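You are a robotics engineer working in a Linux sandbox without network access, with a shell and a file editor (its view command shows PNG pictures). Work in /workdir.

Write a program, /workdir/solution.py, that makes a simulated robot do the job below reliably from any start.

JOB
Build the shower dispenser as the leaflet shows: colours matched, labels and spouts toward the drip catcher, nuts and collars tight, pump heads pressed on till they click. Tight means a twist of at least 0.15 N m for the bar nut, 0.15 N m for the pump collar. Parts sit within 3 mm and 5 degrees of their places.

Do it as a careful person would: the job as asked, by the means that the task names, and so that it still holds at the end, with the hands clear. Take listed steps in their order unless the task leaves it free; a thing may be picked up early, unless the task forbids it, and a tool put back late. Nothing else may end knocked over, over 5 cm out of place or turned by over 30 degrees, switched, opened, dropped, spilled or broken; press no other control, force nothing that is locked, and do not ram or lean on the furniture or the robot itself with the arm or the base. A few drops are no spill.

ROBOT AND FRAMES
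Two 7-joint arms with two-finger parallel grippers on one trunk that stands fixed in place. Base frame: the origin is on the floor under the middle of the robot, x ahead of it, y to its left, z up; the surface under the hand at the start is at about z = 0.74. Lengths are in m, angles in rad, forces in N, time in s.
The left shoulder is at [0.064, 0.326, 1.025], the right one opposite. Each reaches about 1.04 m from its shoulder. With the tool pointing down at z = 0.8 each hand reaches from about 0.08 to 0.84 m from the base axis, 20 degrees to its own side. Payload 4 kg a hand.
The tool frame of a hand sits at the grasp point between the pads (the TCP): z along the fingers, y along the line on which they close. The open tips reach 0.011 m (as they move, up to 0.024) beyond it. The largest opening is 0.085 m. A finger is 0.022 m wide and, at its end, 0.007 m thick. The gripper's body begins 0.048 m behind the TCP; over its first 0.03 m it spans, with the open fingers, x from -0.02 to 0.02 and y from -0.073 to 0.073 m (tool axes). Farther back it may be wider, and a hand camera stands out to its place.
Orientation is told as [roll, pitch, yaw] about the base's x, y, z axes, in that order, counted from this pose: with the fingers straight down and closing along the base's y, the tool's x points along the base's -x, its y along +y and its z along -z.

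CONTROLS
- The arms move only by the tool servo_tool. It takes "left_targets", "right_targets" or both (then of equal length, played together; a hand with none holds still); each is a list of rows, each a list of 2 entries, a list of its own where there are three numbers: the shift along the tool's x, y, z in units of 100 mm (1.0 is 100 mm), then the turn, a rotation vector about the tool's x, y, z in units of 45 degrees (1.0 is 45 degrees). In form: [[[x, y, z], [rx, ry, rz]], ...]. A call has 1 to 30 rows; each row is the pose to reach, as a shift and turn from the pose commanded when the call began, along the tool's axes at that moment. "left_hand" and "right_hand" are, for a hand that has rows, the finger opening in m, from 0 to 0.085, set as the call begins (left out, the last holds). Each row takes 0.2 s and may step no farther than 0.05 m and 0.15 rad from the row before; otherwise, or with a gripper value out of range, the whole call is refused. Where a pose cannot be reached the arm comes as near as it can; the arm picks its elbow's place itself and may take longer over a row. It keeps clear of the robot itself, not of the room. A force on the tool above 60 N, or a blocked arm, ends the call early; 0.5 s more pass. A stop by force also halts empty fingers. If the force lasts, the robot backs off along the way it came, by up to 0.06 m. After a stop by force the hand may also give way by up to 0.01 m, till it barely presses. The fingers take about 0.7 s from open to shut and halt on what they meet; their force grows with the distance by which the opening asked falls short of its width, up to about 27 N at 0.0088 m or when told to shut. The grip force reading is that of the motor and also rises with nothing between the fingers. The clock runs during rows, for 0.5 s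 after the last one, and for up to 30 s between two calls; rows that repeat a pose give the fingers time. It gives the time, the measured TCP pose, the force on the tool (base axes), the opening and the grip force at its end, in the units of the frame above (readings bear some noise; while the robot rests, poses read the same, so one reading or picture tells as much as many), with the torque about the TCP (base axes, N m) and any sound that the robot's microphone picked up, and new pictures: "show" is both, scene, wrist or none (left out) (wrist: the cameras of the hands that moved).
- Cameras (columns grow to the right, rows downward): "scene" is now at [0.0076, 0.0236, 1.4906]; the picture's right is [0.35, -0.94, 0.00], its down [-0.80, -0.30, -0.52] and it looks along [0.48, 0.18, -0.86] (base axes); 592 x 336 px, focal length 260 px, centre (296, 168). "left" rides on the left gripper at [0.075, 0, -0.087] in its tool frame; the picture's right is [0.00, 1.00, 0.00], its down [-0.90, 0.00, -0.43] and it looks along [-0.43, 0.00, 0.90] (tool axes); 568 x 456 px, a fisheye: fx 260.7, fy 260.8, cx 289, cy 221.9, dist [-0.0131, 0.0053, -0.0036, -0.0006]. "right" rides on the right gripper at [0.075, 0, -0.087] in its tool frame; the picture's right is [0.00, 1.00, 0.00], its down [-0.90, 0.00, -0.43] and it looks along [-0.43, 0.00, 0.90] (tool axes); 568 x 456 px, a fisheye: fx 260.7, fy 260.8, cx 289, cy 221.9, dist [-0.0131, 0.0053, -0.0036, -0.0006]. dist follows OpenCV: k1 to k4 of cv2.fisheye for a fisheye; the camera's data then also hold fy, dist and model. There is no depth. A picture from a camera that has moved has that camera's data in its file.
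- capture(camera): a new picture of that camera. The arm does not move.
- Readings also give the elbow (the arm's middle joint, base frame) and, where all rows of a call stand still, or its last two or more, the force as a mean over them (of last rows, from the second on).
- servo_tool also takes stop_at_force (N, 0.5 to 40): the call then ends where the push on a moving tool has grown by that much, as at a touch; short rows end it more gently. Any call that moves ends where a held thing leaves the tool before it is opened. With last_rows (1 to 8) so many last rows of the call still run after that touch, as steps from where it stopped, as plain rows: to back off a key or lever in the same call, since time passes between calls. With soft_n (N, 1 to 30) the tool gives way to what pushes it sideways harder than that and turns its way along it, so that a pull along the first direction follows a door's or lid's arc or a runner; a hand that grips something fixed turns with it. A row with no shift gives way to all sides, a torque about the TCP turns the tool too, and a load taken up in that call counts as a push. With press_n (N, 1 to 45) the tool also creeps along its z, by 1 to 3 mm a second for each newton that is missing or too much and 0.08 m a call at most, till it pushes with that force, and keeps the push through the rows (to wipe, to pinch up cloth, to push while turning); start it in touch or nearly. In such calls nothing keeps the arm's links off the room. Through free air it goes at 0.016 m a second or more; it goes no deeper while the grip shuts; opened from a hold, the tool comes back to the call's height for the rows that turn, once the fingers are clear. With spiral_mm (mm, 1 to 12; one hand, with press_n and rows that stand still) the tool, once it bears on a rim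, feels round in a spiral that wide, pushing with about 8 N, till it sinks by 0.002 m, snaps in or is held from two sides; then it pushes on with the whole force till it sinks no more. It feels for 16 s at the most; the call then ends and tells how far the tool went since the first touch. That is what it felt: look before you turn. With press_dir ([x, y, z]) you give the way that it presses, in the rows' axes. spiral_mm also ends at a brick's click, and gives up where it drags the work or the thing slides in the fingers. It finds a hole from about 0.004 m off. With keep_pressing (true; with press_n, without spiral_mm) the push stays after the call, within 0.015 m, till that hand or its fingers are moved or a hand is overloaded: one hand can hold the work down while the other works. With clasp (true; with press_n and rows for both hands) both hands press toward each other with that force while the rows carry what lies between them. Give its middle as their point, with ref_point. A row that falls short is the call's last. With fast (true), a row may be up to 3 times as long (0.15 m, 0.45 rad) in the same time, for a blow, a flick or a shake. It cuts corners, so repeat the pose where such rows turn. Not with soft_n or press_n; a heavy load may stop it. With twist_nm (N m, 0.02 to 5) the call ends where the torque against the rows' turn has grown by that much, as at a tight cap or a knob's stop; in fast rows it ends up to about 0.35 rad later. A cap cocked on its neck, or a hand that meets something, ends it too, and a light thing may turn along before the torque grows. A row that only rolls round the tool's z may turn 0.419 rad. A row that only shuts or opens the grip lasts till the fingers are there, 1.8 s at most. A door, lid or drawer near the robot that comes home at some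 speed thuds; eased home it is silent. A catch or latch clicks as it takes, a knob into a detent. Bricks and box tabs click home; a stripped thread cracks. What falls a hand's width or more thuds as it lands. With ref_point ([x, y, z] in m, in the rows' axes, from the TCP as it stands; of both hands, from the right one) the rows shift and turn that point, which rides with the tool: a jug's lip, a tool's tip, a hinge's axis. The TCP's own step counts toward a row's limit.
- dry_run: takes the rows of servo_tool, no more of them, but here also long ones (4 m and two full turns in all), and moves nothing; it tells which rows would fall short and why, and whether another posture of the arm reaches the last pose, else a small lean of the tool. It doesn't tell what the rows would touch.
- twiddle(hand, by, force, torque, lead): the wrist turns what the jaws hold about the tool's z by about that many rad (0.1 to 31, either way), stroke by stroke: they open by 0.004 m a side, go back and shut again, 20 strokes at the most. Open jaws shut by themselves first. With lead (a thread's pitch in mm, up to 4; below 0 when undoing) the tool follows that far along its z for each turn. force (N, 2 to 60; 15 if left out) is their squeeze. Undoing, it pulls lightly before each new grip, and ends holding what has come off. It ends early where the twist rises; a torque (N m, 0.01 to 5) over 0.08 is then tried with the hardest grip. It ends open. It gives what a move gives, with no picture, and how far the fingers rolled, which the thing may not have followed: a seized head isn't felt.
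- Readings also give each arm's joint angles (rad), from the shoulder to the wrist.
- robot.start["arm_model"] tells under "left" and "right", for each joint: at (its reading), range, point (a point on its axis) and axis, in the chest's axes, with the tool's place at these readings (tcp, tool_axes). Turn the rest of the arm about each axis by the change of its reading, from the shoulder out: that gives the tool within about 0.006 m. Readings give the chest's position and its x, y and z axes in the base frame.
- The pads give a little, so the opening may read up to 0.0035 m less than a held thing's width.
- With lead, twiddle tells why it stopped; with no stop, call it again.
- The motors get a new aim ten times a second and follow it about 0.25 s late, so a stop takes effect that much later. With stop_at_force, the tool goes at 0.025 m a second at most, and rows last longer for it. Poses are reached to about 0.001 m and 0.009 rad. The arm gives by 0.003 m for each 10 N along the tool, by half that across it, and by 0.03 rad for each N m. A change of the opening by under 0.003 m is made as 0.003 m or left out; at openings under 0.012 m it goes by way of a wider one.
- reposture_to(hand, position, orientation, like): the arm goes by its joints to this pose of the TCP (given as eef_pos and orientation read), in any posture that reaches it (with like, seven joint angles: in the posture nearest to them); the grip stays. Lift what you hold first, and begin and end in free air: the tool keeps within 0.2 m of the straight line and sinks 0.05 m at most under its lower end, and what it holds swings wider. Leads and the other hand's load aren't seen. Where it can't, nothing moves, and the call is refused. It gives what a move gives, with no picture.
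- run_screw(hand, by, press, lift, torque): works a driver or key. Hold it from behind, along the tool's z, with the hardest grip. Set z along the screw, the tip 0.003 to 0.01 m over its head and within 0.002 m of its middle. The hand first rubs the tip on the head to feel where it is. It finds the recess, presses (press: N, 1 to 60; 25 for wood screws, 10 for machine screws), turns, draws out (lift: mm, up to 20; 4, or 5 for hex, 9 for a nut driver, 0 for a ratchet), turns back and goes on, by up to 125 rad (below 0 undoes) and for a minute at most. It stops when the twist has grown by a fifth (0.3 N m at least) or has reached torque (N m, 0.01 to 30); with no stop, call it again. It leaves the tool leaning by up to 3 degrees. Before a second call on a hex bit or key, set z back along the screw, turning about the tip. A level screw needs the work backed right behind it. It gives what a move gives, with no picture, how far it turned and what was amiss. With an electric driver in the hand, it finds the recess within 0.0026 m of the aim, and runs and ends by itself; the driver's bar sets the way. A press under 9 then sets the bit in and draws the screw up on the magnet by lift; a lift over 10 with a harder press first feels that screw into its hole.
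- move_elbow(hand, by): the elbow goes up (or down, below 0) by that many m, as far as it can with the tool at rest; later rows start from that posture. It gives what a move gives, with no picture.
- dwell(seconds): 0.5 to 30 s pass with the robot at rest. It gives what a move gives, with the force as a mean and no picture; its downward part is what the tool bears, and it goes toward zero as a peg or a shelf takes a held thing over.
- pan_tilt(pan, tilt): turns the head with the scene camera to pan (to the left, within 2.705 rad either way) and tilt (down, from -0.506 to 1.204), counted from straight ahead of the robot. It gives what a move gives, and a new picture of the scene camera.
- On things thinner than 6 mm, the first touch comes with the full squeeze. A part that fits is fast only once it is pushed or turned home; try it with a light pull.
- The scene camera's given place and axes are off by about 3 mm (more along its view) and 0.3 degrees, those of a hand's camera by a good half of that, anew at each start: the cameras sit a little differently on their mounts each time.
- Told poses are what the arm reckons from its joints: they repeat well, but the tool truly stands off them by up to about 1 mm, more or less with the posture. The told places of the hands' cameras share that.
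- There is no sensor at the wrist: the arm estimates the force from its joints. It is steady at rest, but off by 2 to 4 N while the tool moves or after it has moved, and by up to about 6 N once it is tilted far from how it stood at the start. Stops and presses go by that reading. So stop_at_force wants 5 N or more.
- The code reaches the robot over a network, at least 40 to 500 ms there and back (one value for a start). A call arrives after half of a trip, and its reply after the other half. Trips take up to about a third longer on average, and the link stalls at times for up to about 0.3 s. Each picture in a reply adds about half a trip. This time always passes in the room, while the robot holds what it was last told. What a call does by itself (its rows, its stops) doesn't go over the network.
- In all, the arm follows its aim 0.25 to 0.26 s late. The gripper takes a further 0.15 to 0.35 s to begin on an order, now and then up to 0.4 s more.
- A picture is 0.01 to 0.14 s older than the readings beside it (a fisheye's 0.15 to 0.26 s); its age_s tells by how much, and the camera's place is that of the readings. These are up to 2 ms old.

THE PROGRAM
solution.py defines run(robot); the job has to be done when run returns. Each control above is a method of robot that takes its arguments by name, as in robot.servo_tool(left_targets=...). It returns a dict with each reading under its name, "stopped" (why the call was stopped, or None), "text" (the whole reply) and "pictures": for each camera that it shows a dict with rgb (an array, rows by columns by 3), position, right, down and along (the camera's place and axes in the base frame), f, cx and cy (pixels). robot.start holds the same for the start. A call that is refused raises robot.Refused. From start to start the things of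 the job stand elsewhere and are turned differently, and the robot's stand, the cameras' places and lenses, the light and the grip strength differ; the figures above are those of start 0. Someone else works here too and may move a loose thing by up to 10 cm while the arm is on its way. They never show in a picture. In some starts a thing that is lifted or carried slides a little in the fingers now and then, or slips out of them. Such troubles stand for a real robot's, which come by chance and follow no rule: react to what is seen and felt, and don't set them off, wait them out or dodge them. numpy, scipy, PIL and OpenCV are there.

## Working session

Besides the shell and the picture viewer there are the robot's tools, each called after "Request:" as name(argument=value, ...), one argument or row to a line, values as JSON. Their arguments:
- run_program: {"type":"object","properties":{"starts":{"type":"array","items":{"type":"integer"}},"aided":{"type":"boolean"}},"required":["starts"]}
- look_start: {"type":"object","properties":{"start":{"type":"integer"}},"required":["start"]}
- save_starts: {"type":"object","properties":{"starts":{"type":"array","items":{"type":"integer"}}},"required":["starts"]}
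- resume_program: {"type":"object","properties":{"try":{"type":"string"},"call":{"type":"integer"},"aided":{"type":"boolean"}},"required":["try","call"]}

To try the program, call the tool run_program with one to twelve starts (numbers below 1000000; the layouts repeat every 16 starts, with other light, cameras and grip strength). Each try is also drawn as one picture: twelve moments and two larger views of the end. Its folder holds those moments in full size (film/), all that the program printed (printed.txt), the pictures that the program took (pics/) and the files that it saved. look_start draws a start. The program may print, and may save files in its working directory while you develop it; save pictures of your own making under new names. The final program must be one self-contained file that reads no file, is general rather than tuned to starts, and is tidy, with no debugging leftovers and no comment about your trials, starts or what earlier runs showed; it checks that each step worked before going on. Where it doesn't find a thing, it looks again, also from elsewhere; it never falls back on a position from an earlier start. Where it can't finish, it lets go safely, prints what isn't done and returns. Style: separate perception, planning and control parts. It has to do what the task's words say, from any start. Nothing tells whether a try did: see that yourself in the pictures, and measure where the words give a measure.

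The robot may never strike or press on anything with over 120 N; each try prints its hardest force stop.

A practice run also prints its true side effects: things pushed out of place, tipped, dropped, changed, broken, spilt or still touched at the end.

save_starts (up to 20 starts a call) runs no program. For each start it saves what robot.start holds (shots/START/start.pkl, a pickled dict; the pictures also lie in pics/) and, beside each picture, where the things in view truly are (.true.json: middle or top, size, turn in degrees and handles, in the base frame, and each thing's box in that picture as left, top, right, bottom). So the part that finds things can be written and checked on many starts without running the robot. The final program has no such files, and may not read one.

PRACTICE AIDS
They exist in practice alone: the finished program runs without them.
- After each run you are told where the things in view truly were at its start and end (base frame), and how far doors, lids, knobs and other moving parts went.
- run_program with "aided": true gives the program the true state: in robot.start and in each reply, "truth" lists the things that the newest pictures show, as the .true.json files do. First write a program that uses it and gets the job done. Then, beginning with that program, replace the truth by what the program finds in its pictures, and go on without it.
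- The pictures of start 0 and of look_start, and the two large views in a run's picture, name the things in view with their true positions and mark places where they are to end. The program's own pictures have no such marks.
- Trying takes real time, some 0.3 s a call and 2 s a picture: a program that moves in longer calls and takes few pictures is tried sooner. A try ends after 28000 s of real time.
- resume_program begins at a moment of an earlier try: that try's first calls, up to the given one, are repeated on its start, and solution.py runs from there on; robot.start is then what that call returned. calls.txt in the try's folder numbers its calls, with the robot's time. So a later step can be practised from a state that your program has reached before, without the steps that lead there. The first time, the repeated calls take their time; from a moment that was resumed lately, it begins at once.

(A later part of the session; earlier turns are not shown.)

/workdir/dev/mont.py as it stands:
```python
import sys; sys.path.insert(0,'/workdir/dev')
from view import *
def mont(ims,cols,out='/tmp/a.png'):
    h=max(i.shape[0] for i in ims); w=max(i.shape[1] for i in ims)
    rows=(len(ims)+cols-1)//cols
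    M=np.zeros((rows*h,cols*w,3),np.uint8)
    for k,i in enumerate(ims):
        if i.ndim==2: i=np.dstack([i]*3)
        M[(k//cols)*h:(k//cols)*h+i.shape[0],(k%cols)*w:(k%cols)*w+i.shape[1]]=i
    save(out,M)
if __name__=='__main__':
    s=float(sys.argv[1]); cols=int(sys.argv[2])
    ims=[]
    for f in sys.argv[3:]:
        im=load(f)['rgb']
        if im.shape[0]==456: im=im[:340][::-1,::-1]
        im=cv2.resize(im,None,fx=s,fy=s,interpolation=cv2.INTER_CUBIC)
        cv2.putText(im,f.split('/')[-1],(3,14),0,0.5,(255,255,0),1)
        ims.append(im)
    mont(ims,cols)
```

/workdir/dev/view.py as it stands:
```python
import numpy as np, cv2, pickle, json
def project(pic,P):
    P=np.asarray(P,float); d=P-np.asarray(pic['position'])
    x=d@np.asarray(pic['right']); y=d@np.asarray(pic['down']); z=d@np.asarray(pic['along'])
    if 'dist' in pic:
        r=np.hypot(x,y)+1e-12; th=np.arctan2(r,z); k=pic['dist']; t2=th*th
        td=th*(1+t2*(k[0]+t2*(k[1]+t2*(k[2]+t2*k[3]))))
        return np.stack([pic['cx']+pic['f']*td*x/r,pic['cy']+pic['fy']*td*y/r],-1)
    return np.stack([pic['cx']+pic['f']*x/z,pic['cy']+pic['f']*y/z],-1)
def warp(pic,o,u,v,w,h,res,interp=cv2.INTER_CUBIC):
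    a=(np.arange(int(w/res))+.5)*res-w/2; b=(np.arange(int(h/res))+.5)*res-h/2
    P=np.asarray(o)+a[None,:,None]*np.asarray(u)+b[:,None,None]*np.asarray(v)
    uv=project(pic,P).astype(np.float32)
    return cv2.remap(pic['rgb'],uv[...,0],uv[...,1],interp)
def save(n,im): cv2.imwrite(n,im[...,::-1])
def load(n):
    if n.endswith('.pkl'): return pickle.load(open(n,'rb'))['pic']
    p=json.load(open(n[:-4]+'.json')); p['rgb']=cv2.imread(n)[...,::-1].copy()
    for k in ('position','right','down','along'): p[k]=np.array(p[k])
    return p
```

View /tmp/a.png

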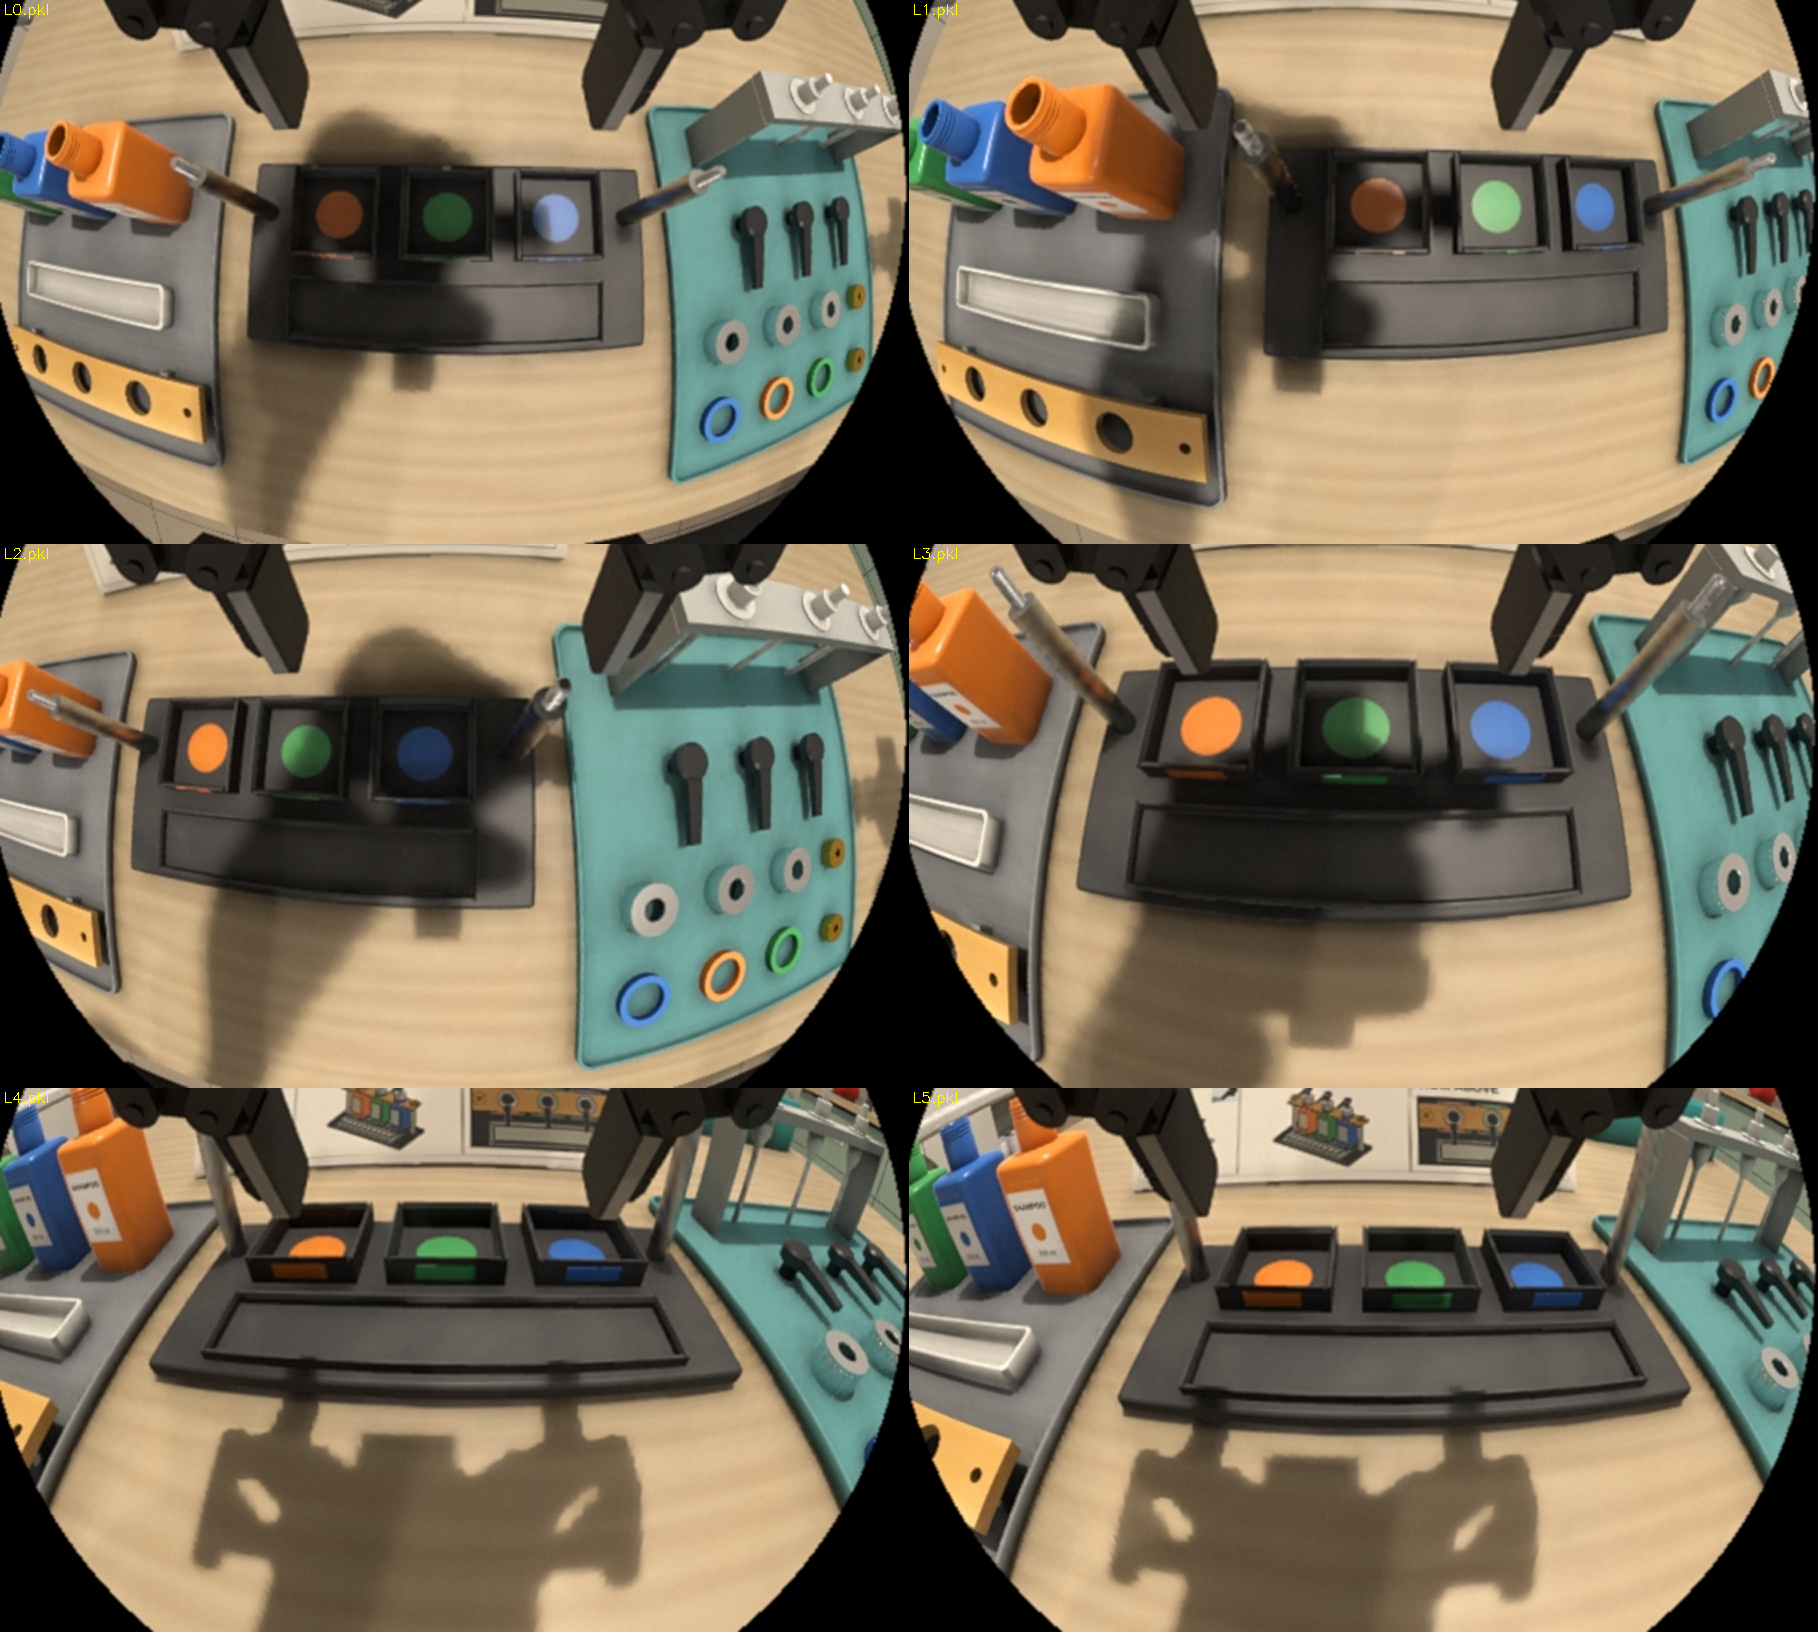

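```bash
cd /workdir; python3 dev/mont.py 1.6 2 runs/004_start4/R{1,2,3,4,5,6}.pkl; cp /tmp/a.png /tmp/b.png; python3 dev/mont.py 1.6 2 runs/004_start4/R{7,8,9}.pkl runs/004_start4/L{7,8,9}.pkl
```

```text
(no output)
```

View /tmp/b.png

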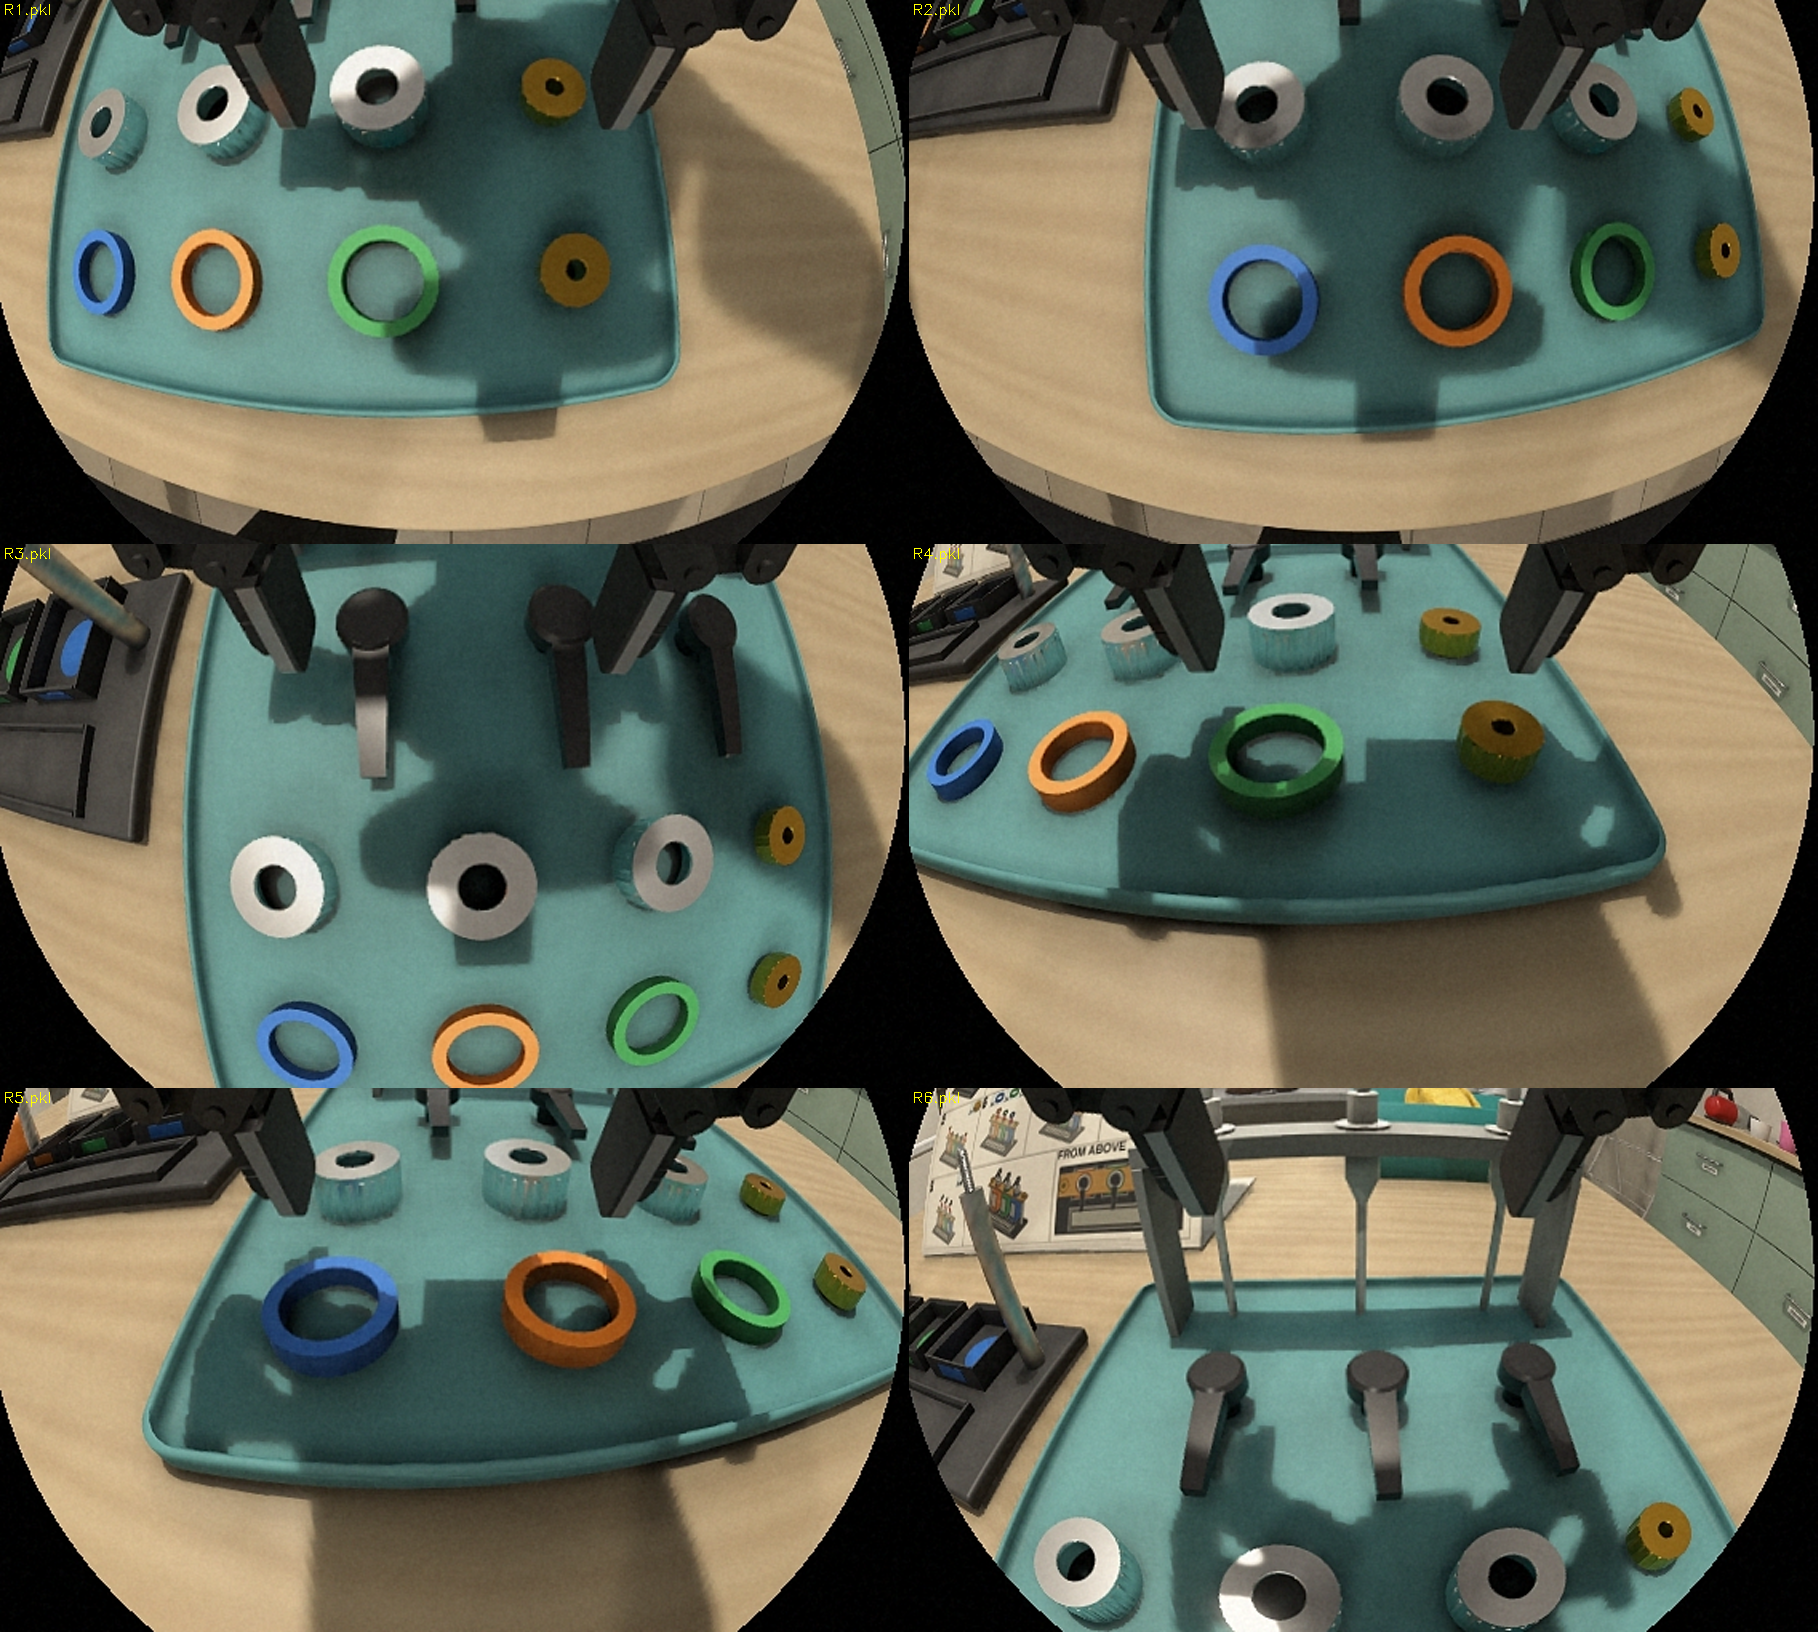

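View /tmp/a.png

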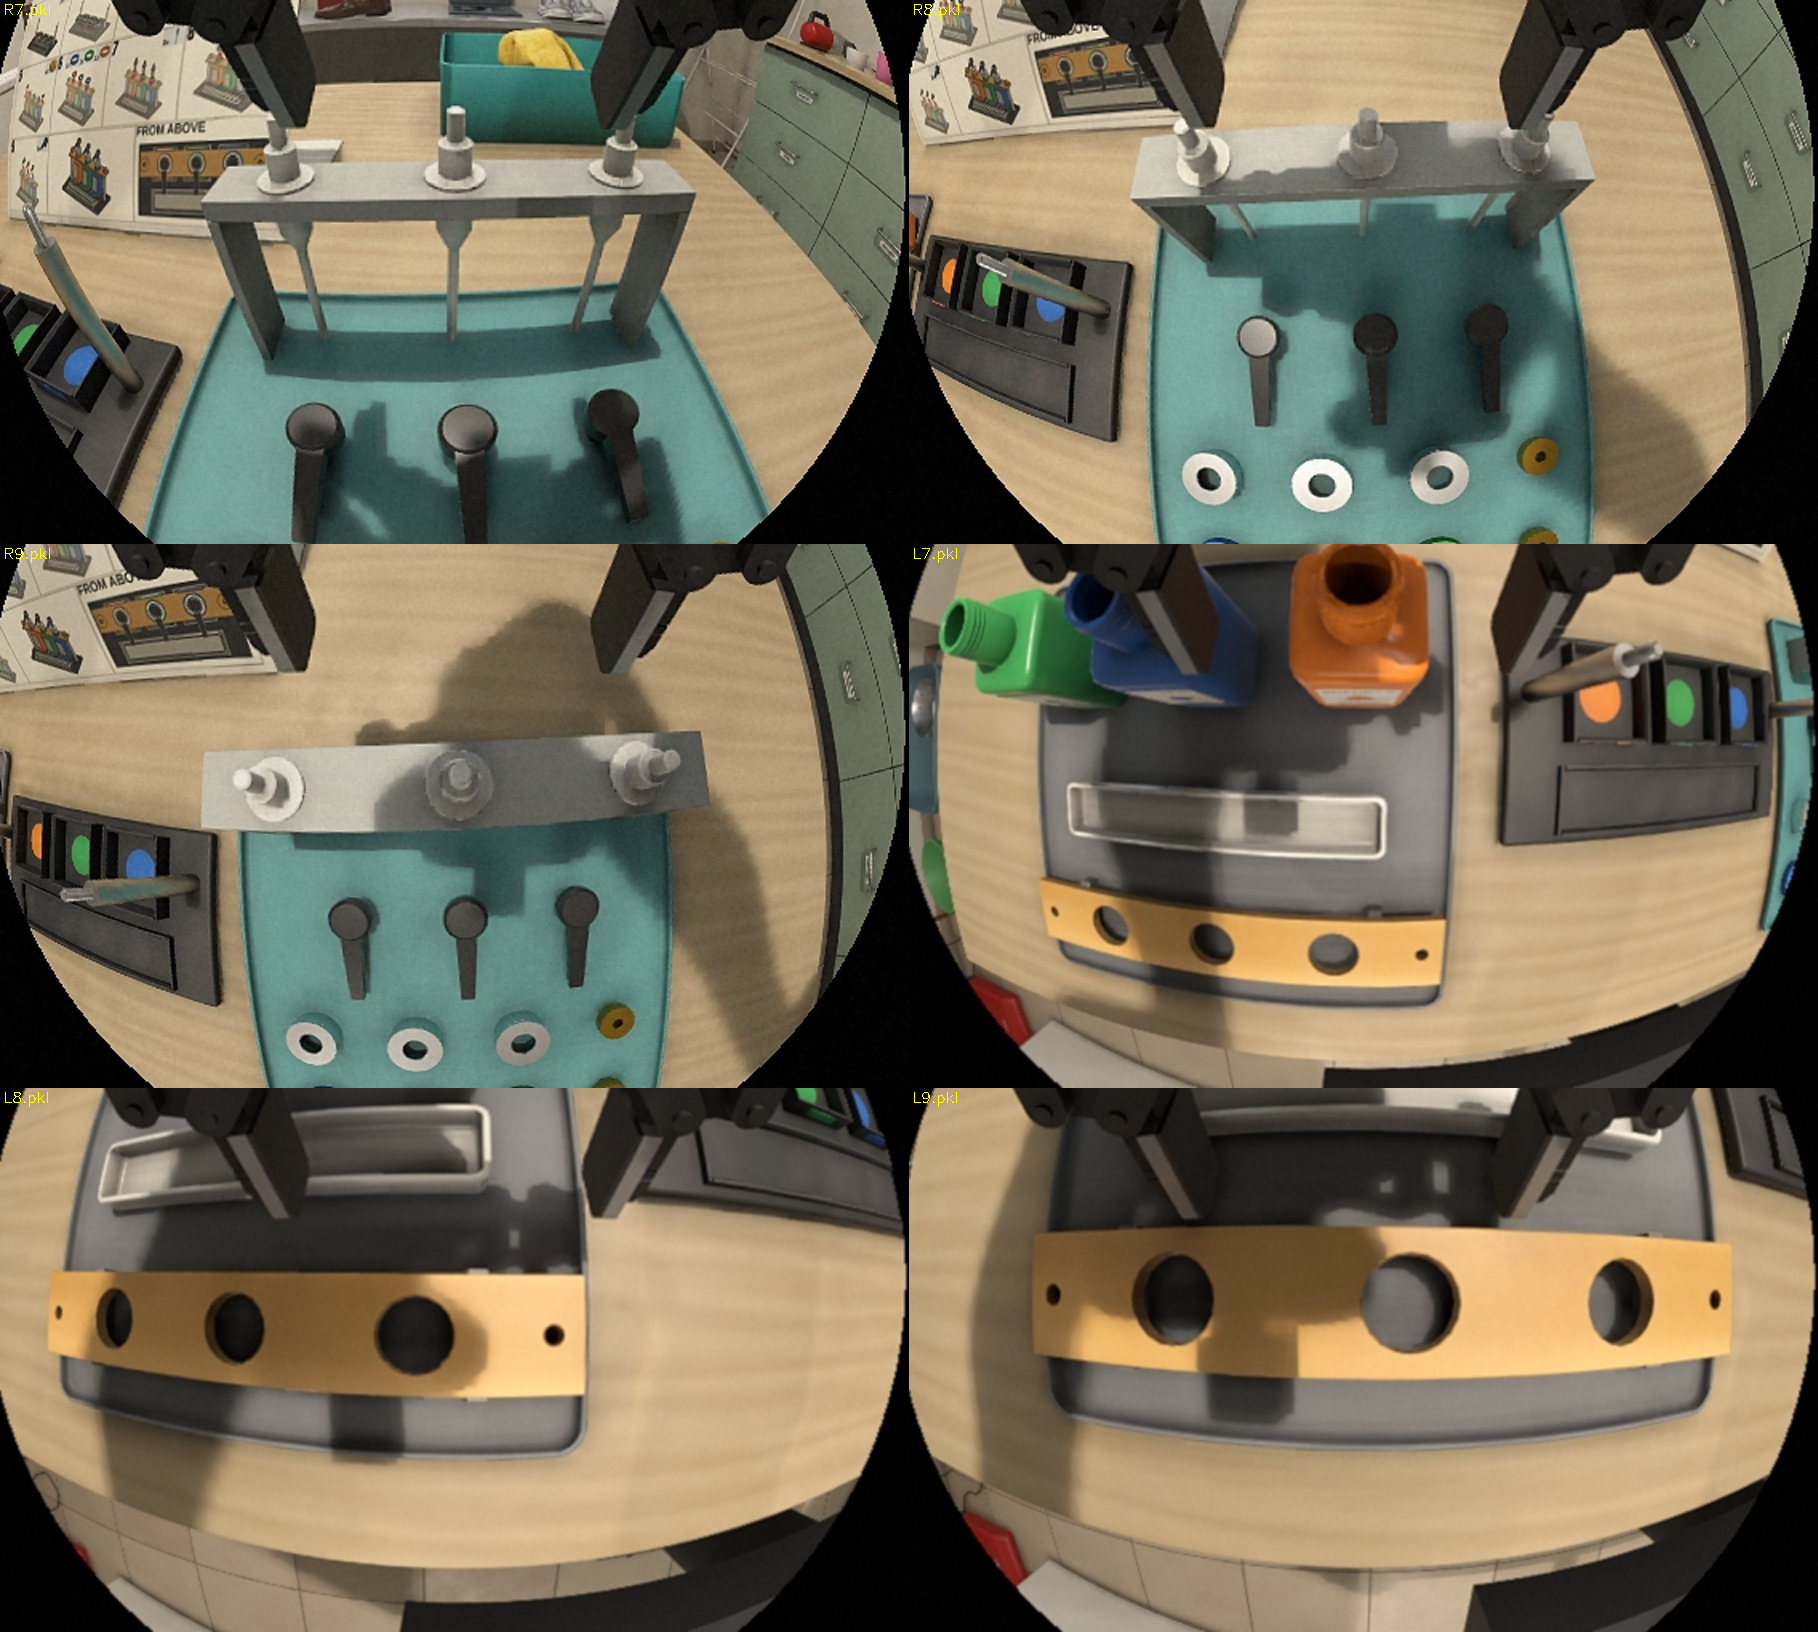

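```bash
cd /workdir; cat >> dev/view.py <<'E'
def grid(pic,o,u,v,w,h,res,step=0.01,gain=1.0,gamma=1.0):
    im=warp(pic,o,u,v,w,h,res); im=(np.clip((im/255.*gain),0,1)**gamma*255).astype(np.uint8); im=im.copy(); ov=im.copy()
    for k in range(-int(w/2/step),int(w/2/step)+1):
        x=int(round((k*step+w/2)/res-.5)); cv2.line(ov,(x,0),(x,im.shape[0]),(255,0,255) if k%5==0 else (0,255,255),1)
        if k%2==0: cv2.putText(im,str(int(round(k*step*1000))),(x+1,10),0,0.35,(255,255,0),1)
    for k in range(-int(h/2/step),int(h/2/step)+1):
        y=int(round((k*step+h/2)/res-.5)); cv2.line(ov,(0,y),(im.shape[1],y),(255,0,255) if k%5==0 else (0,255,255),1)
        cv2.putText(im,str(int(round(k*step*1000))),(1,y-1),0,0.35,(255,255,0),1)
    return cv2.addWeighted(im,0.75,ov,0.25,0)
E
python3 -c "
import sys; sys.path.insert(0,'dev')
from mont import *
a=np.radians(-91); u=np.array([np.cos(a),np.sin(a),0]); v=np.array([np.sin(a),-np.cos(a),0])
ims=[]
for f,z in [('L3',0.748),('L0',0.748),('L3',0.762)]:
    p=load(f'runs/004_start4/{f}.pkl'); ims.append(grid(p,[0.461,0.215,z],u,v,0.30,0.14,0.0002,gamma=0.55))
mont(ims,1)
"
```

```text
(no output)
```

View /tmp/a.png

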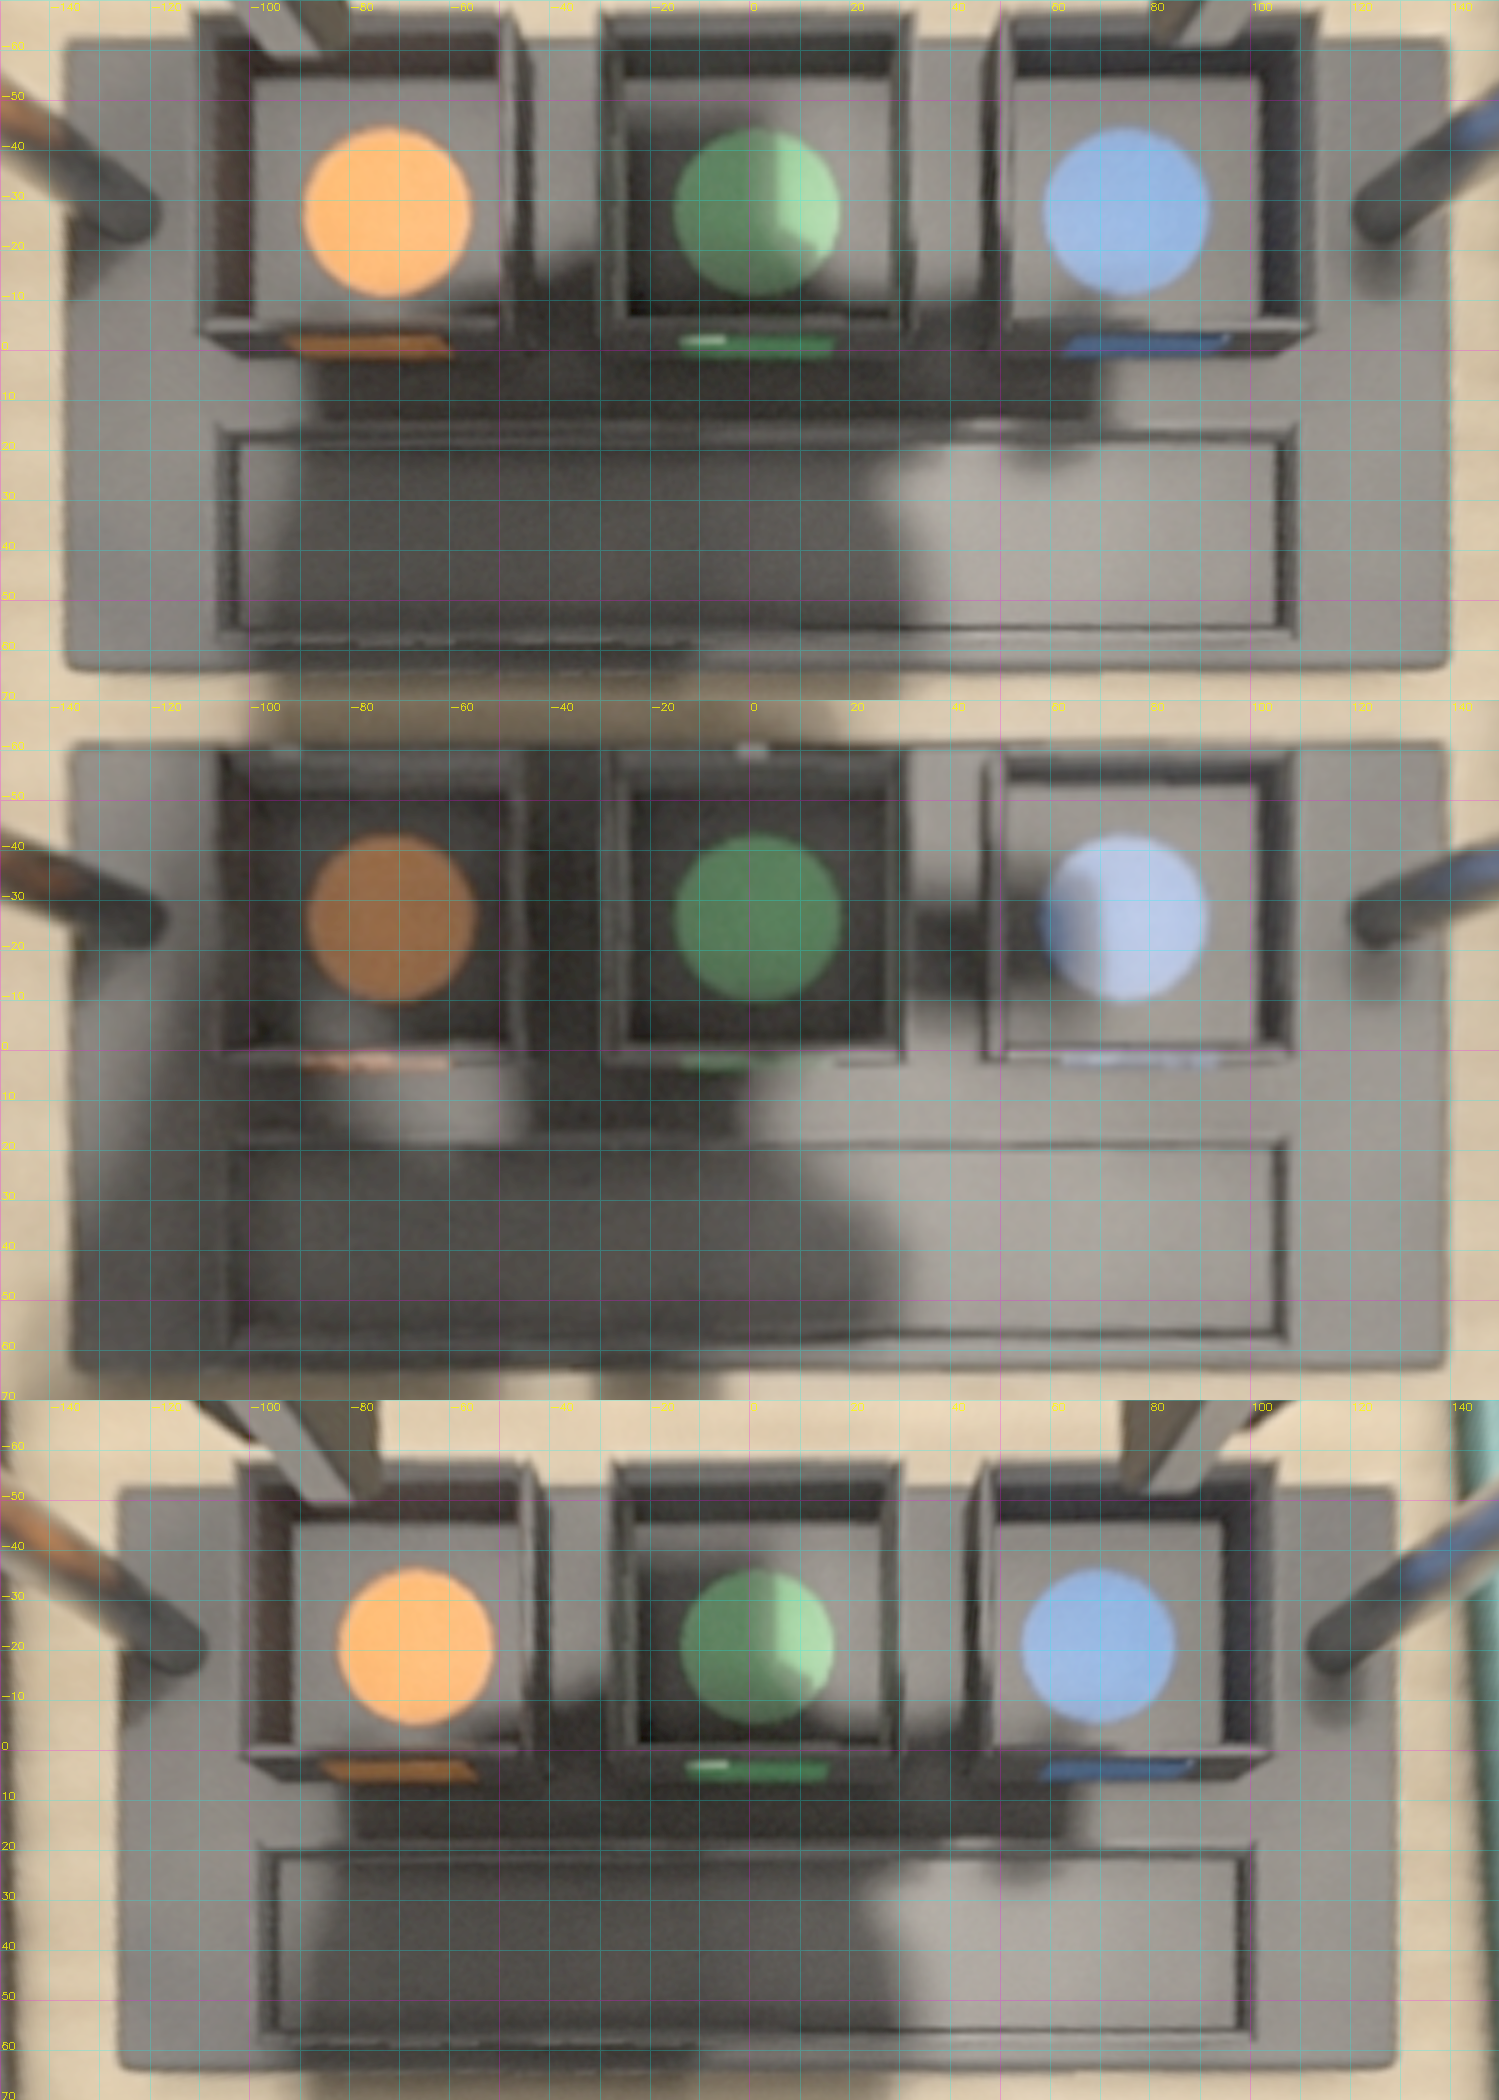

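```bash
cd /workdir; python3 -c "
import sys; sys.path.insert(0,'dev')
from mont import *
Z=np.array([0,0,-1.])
def ax(d):
    a=np.radians(d); return np.array([np.cos(a),np.sin(a),0]),np.array([np.sin(a),-np.cos(a),0])
u,v=ax(-91)
ims=[]
o=np.array([0.461,0.215,0.81])-v*0.027
ims.append(grid(load('runs/004_start4/L3.pkl'),o-u*0.124,u,Z,0.06,0.16,0.00018,gamma=0.7))
ims.append(grid(load('runs/004_start4/L5.pkl'),o+u*0.124,u,Z,0.06,0.16,0.00018,gamma=0.7))
ims.append(grid(load('runs/004_start4/R6.pkl'),o+u*0.124,v,Z,0.06,0.16,0.00018,gamma=0.7))
u,v=ax(-87)
ims.append(grid(load('runs/004_start4/R7.pkl'),[0.548,-0.081,0.81],u,Z,0.06,0.16,0.00018,gamma=0.7))
ims.append(grid(load('runs/004_start4/R6.pkl'),[0.548,-0.081,0.81],u,Z,0.06,0.16,0.00018,gamma=0.7))
u,v=ax(-90)
ims.append(grid(load('runs/004_start4/L5.pkl'),[0.505,0.435,0.81],[0.6,-0.8,0],Z,0.06,0.16,0.00018,gamma=0.7))
ims.append(grid(load('runs/004_start4/L5.pkl'),[0.48,0.435,0.81],u,Z,0.06,0.16,0.00018,gamma=0.7))
ims.append(grid(load('runs/004_start4/L10.pkl'),[0.505,0.435,0.81],u,Z,0.06,0.16,0.00018,gamma=0.7))
ims.append(grid(load('runs/004_start4/L11.pkl'),[0.505,0.52,0.81],u,Z,0.06,0.16,0.00018,gamma=0.7))
ims.append(grid(load('runs/004_start4/L1.pkl'),[0.505,0.435,0.81],[1,0,0],Z,0.06,0.16,0.00018,gamma=0.7))
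mont(ims,5)
"; cp /tmp/a.png /tmp/b.png; python3 dev/mont.py 1.0 3 runs/004_start4/R{10,11,12}.pkl runs/004_start4/L{10,11,12}.pkl
```

```text
(no output)
```

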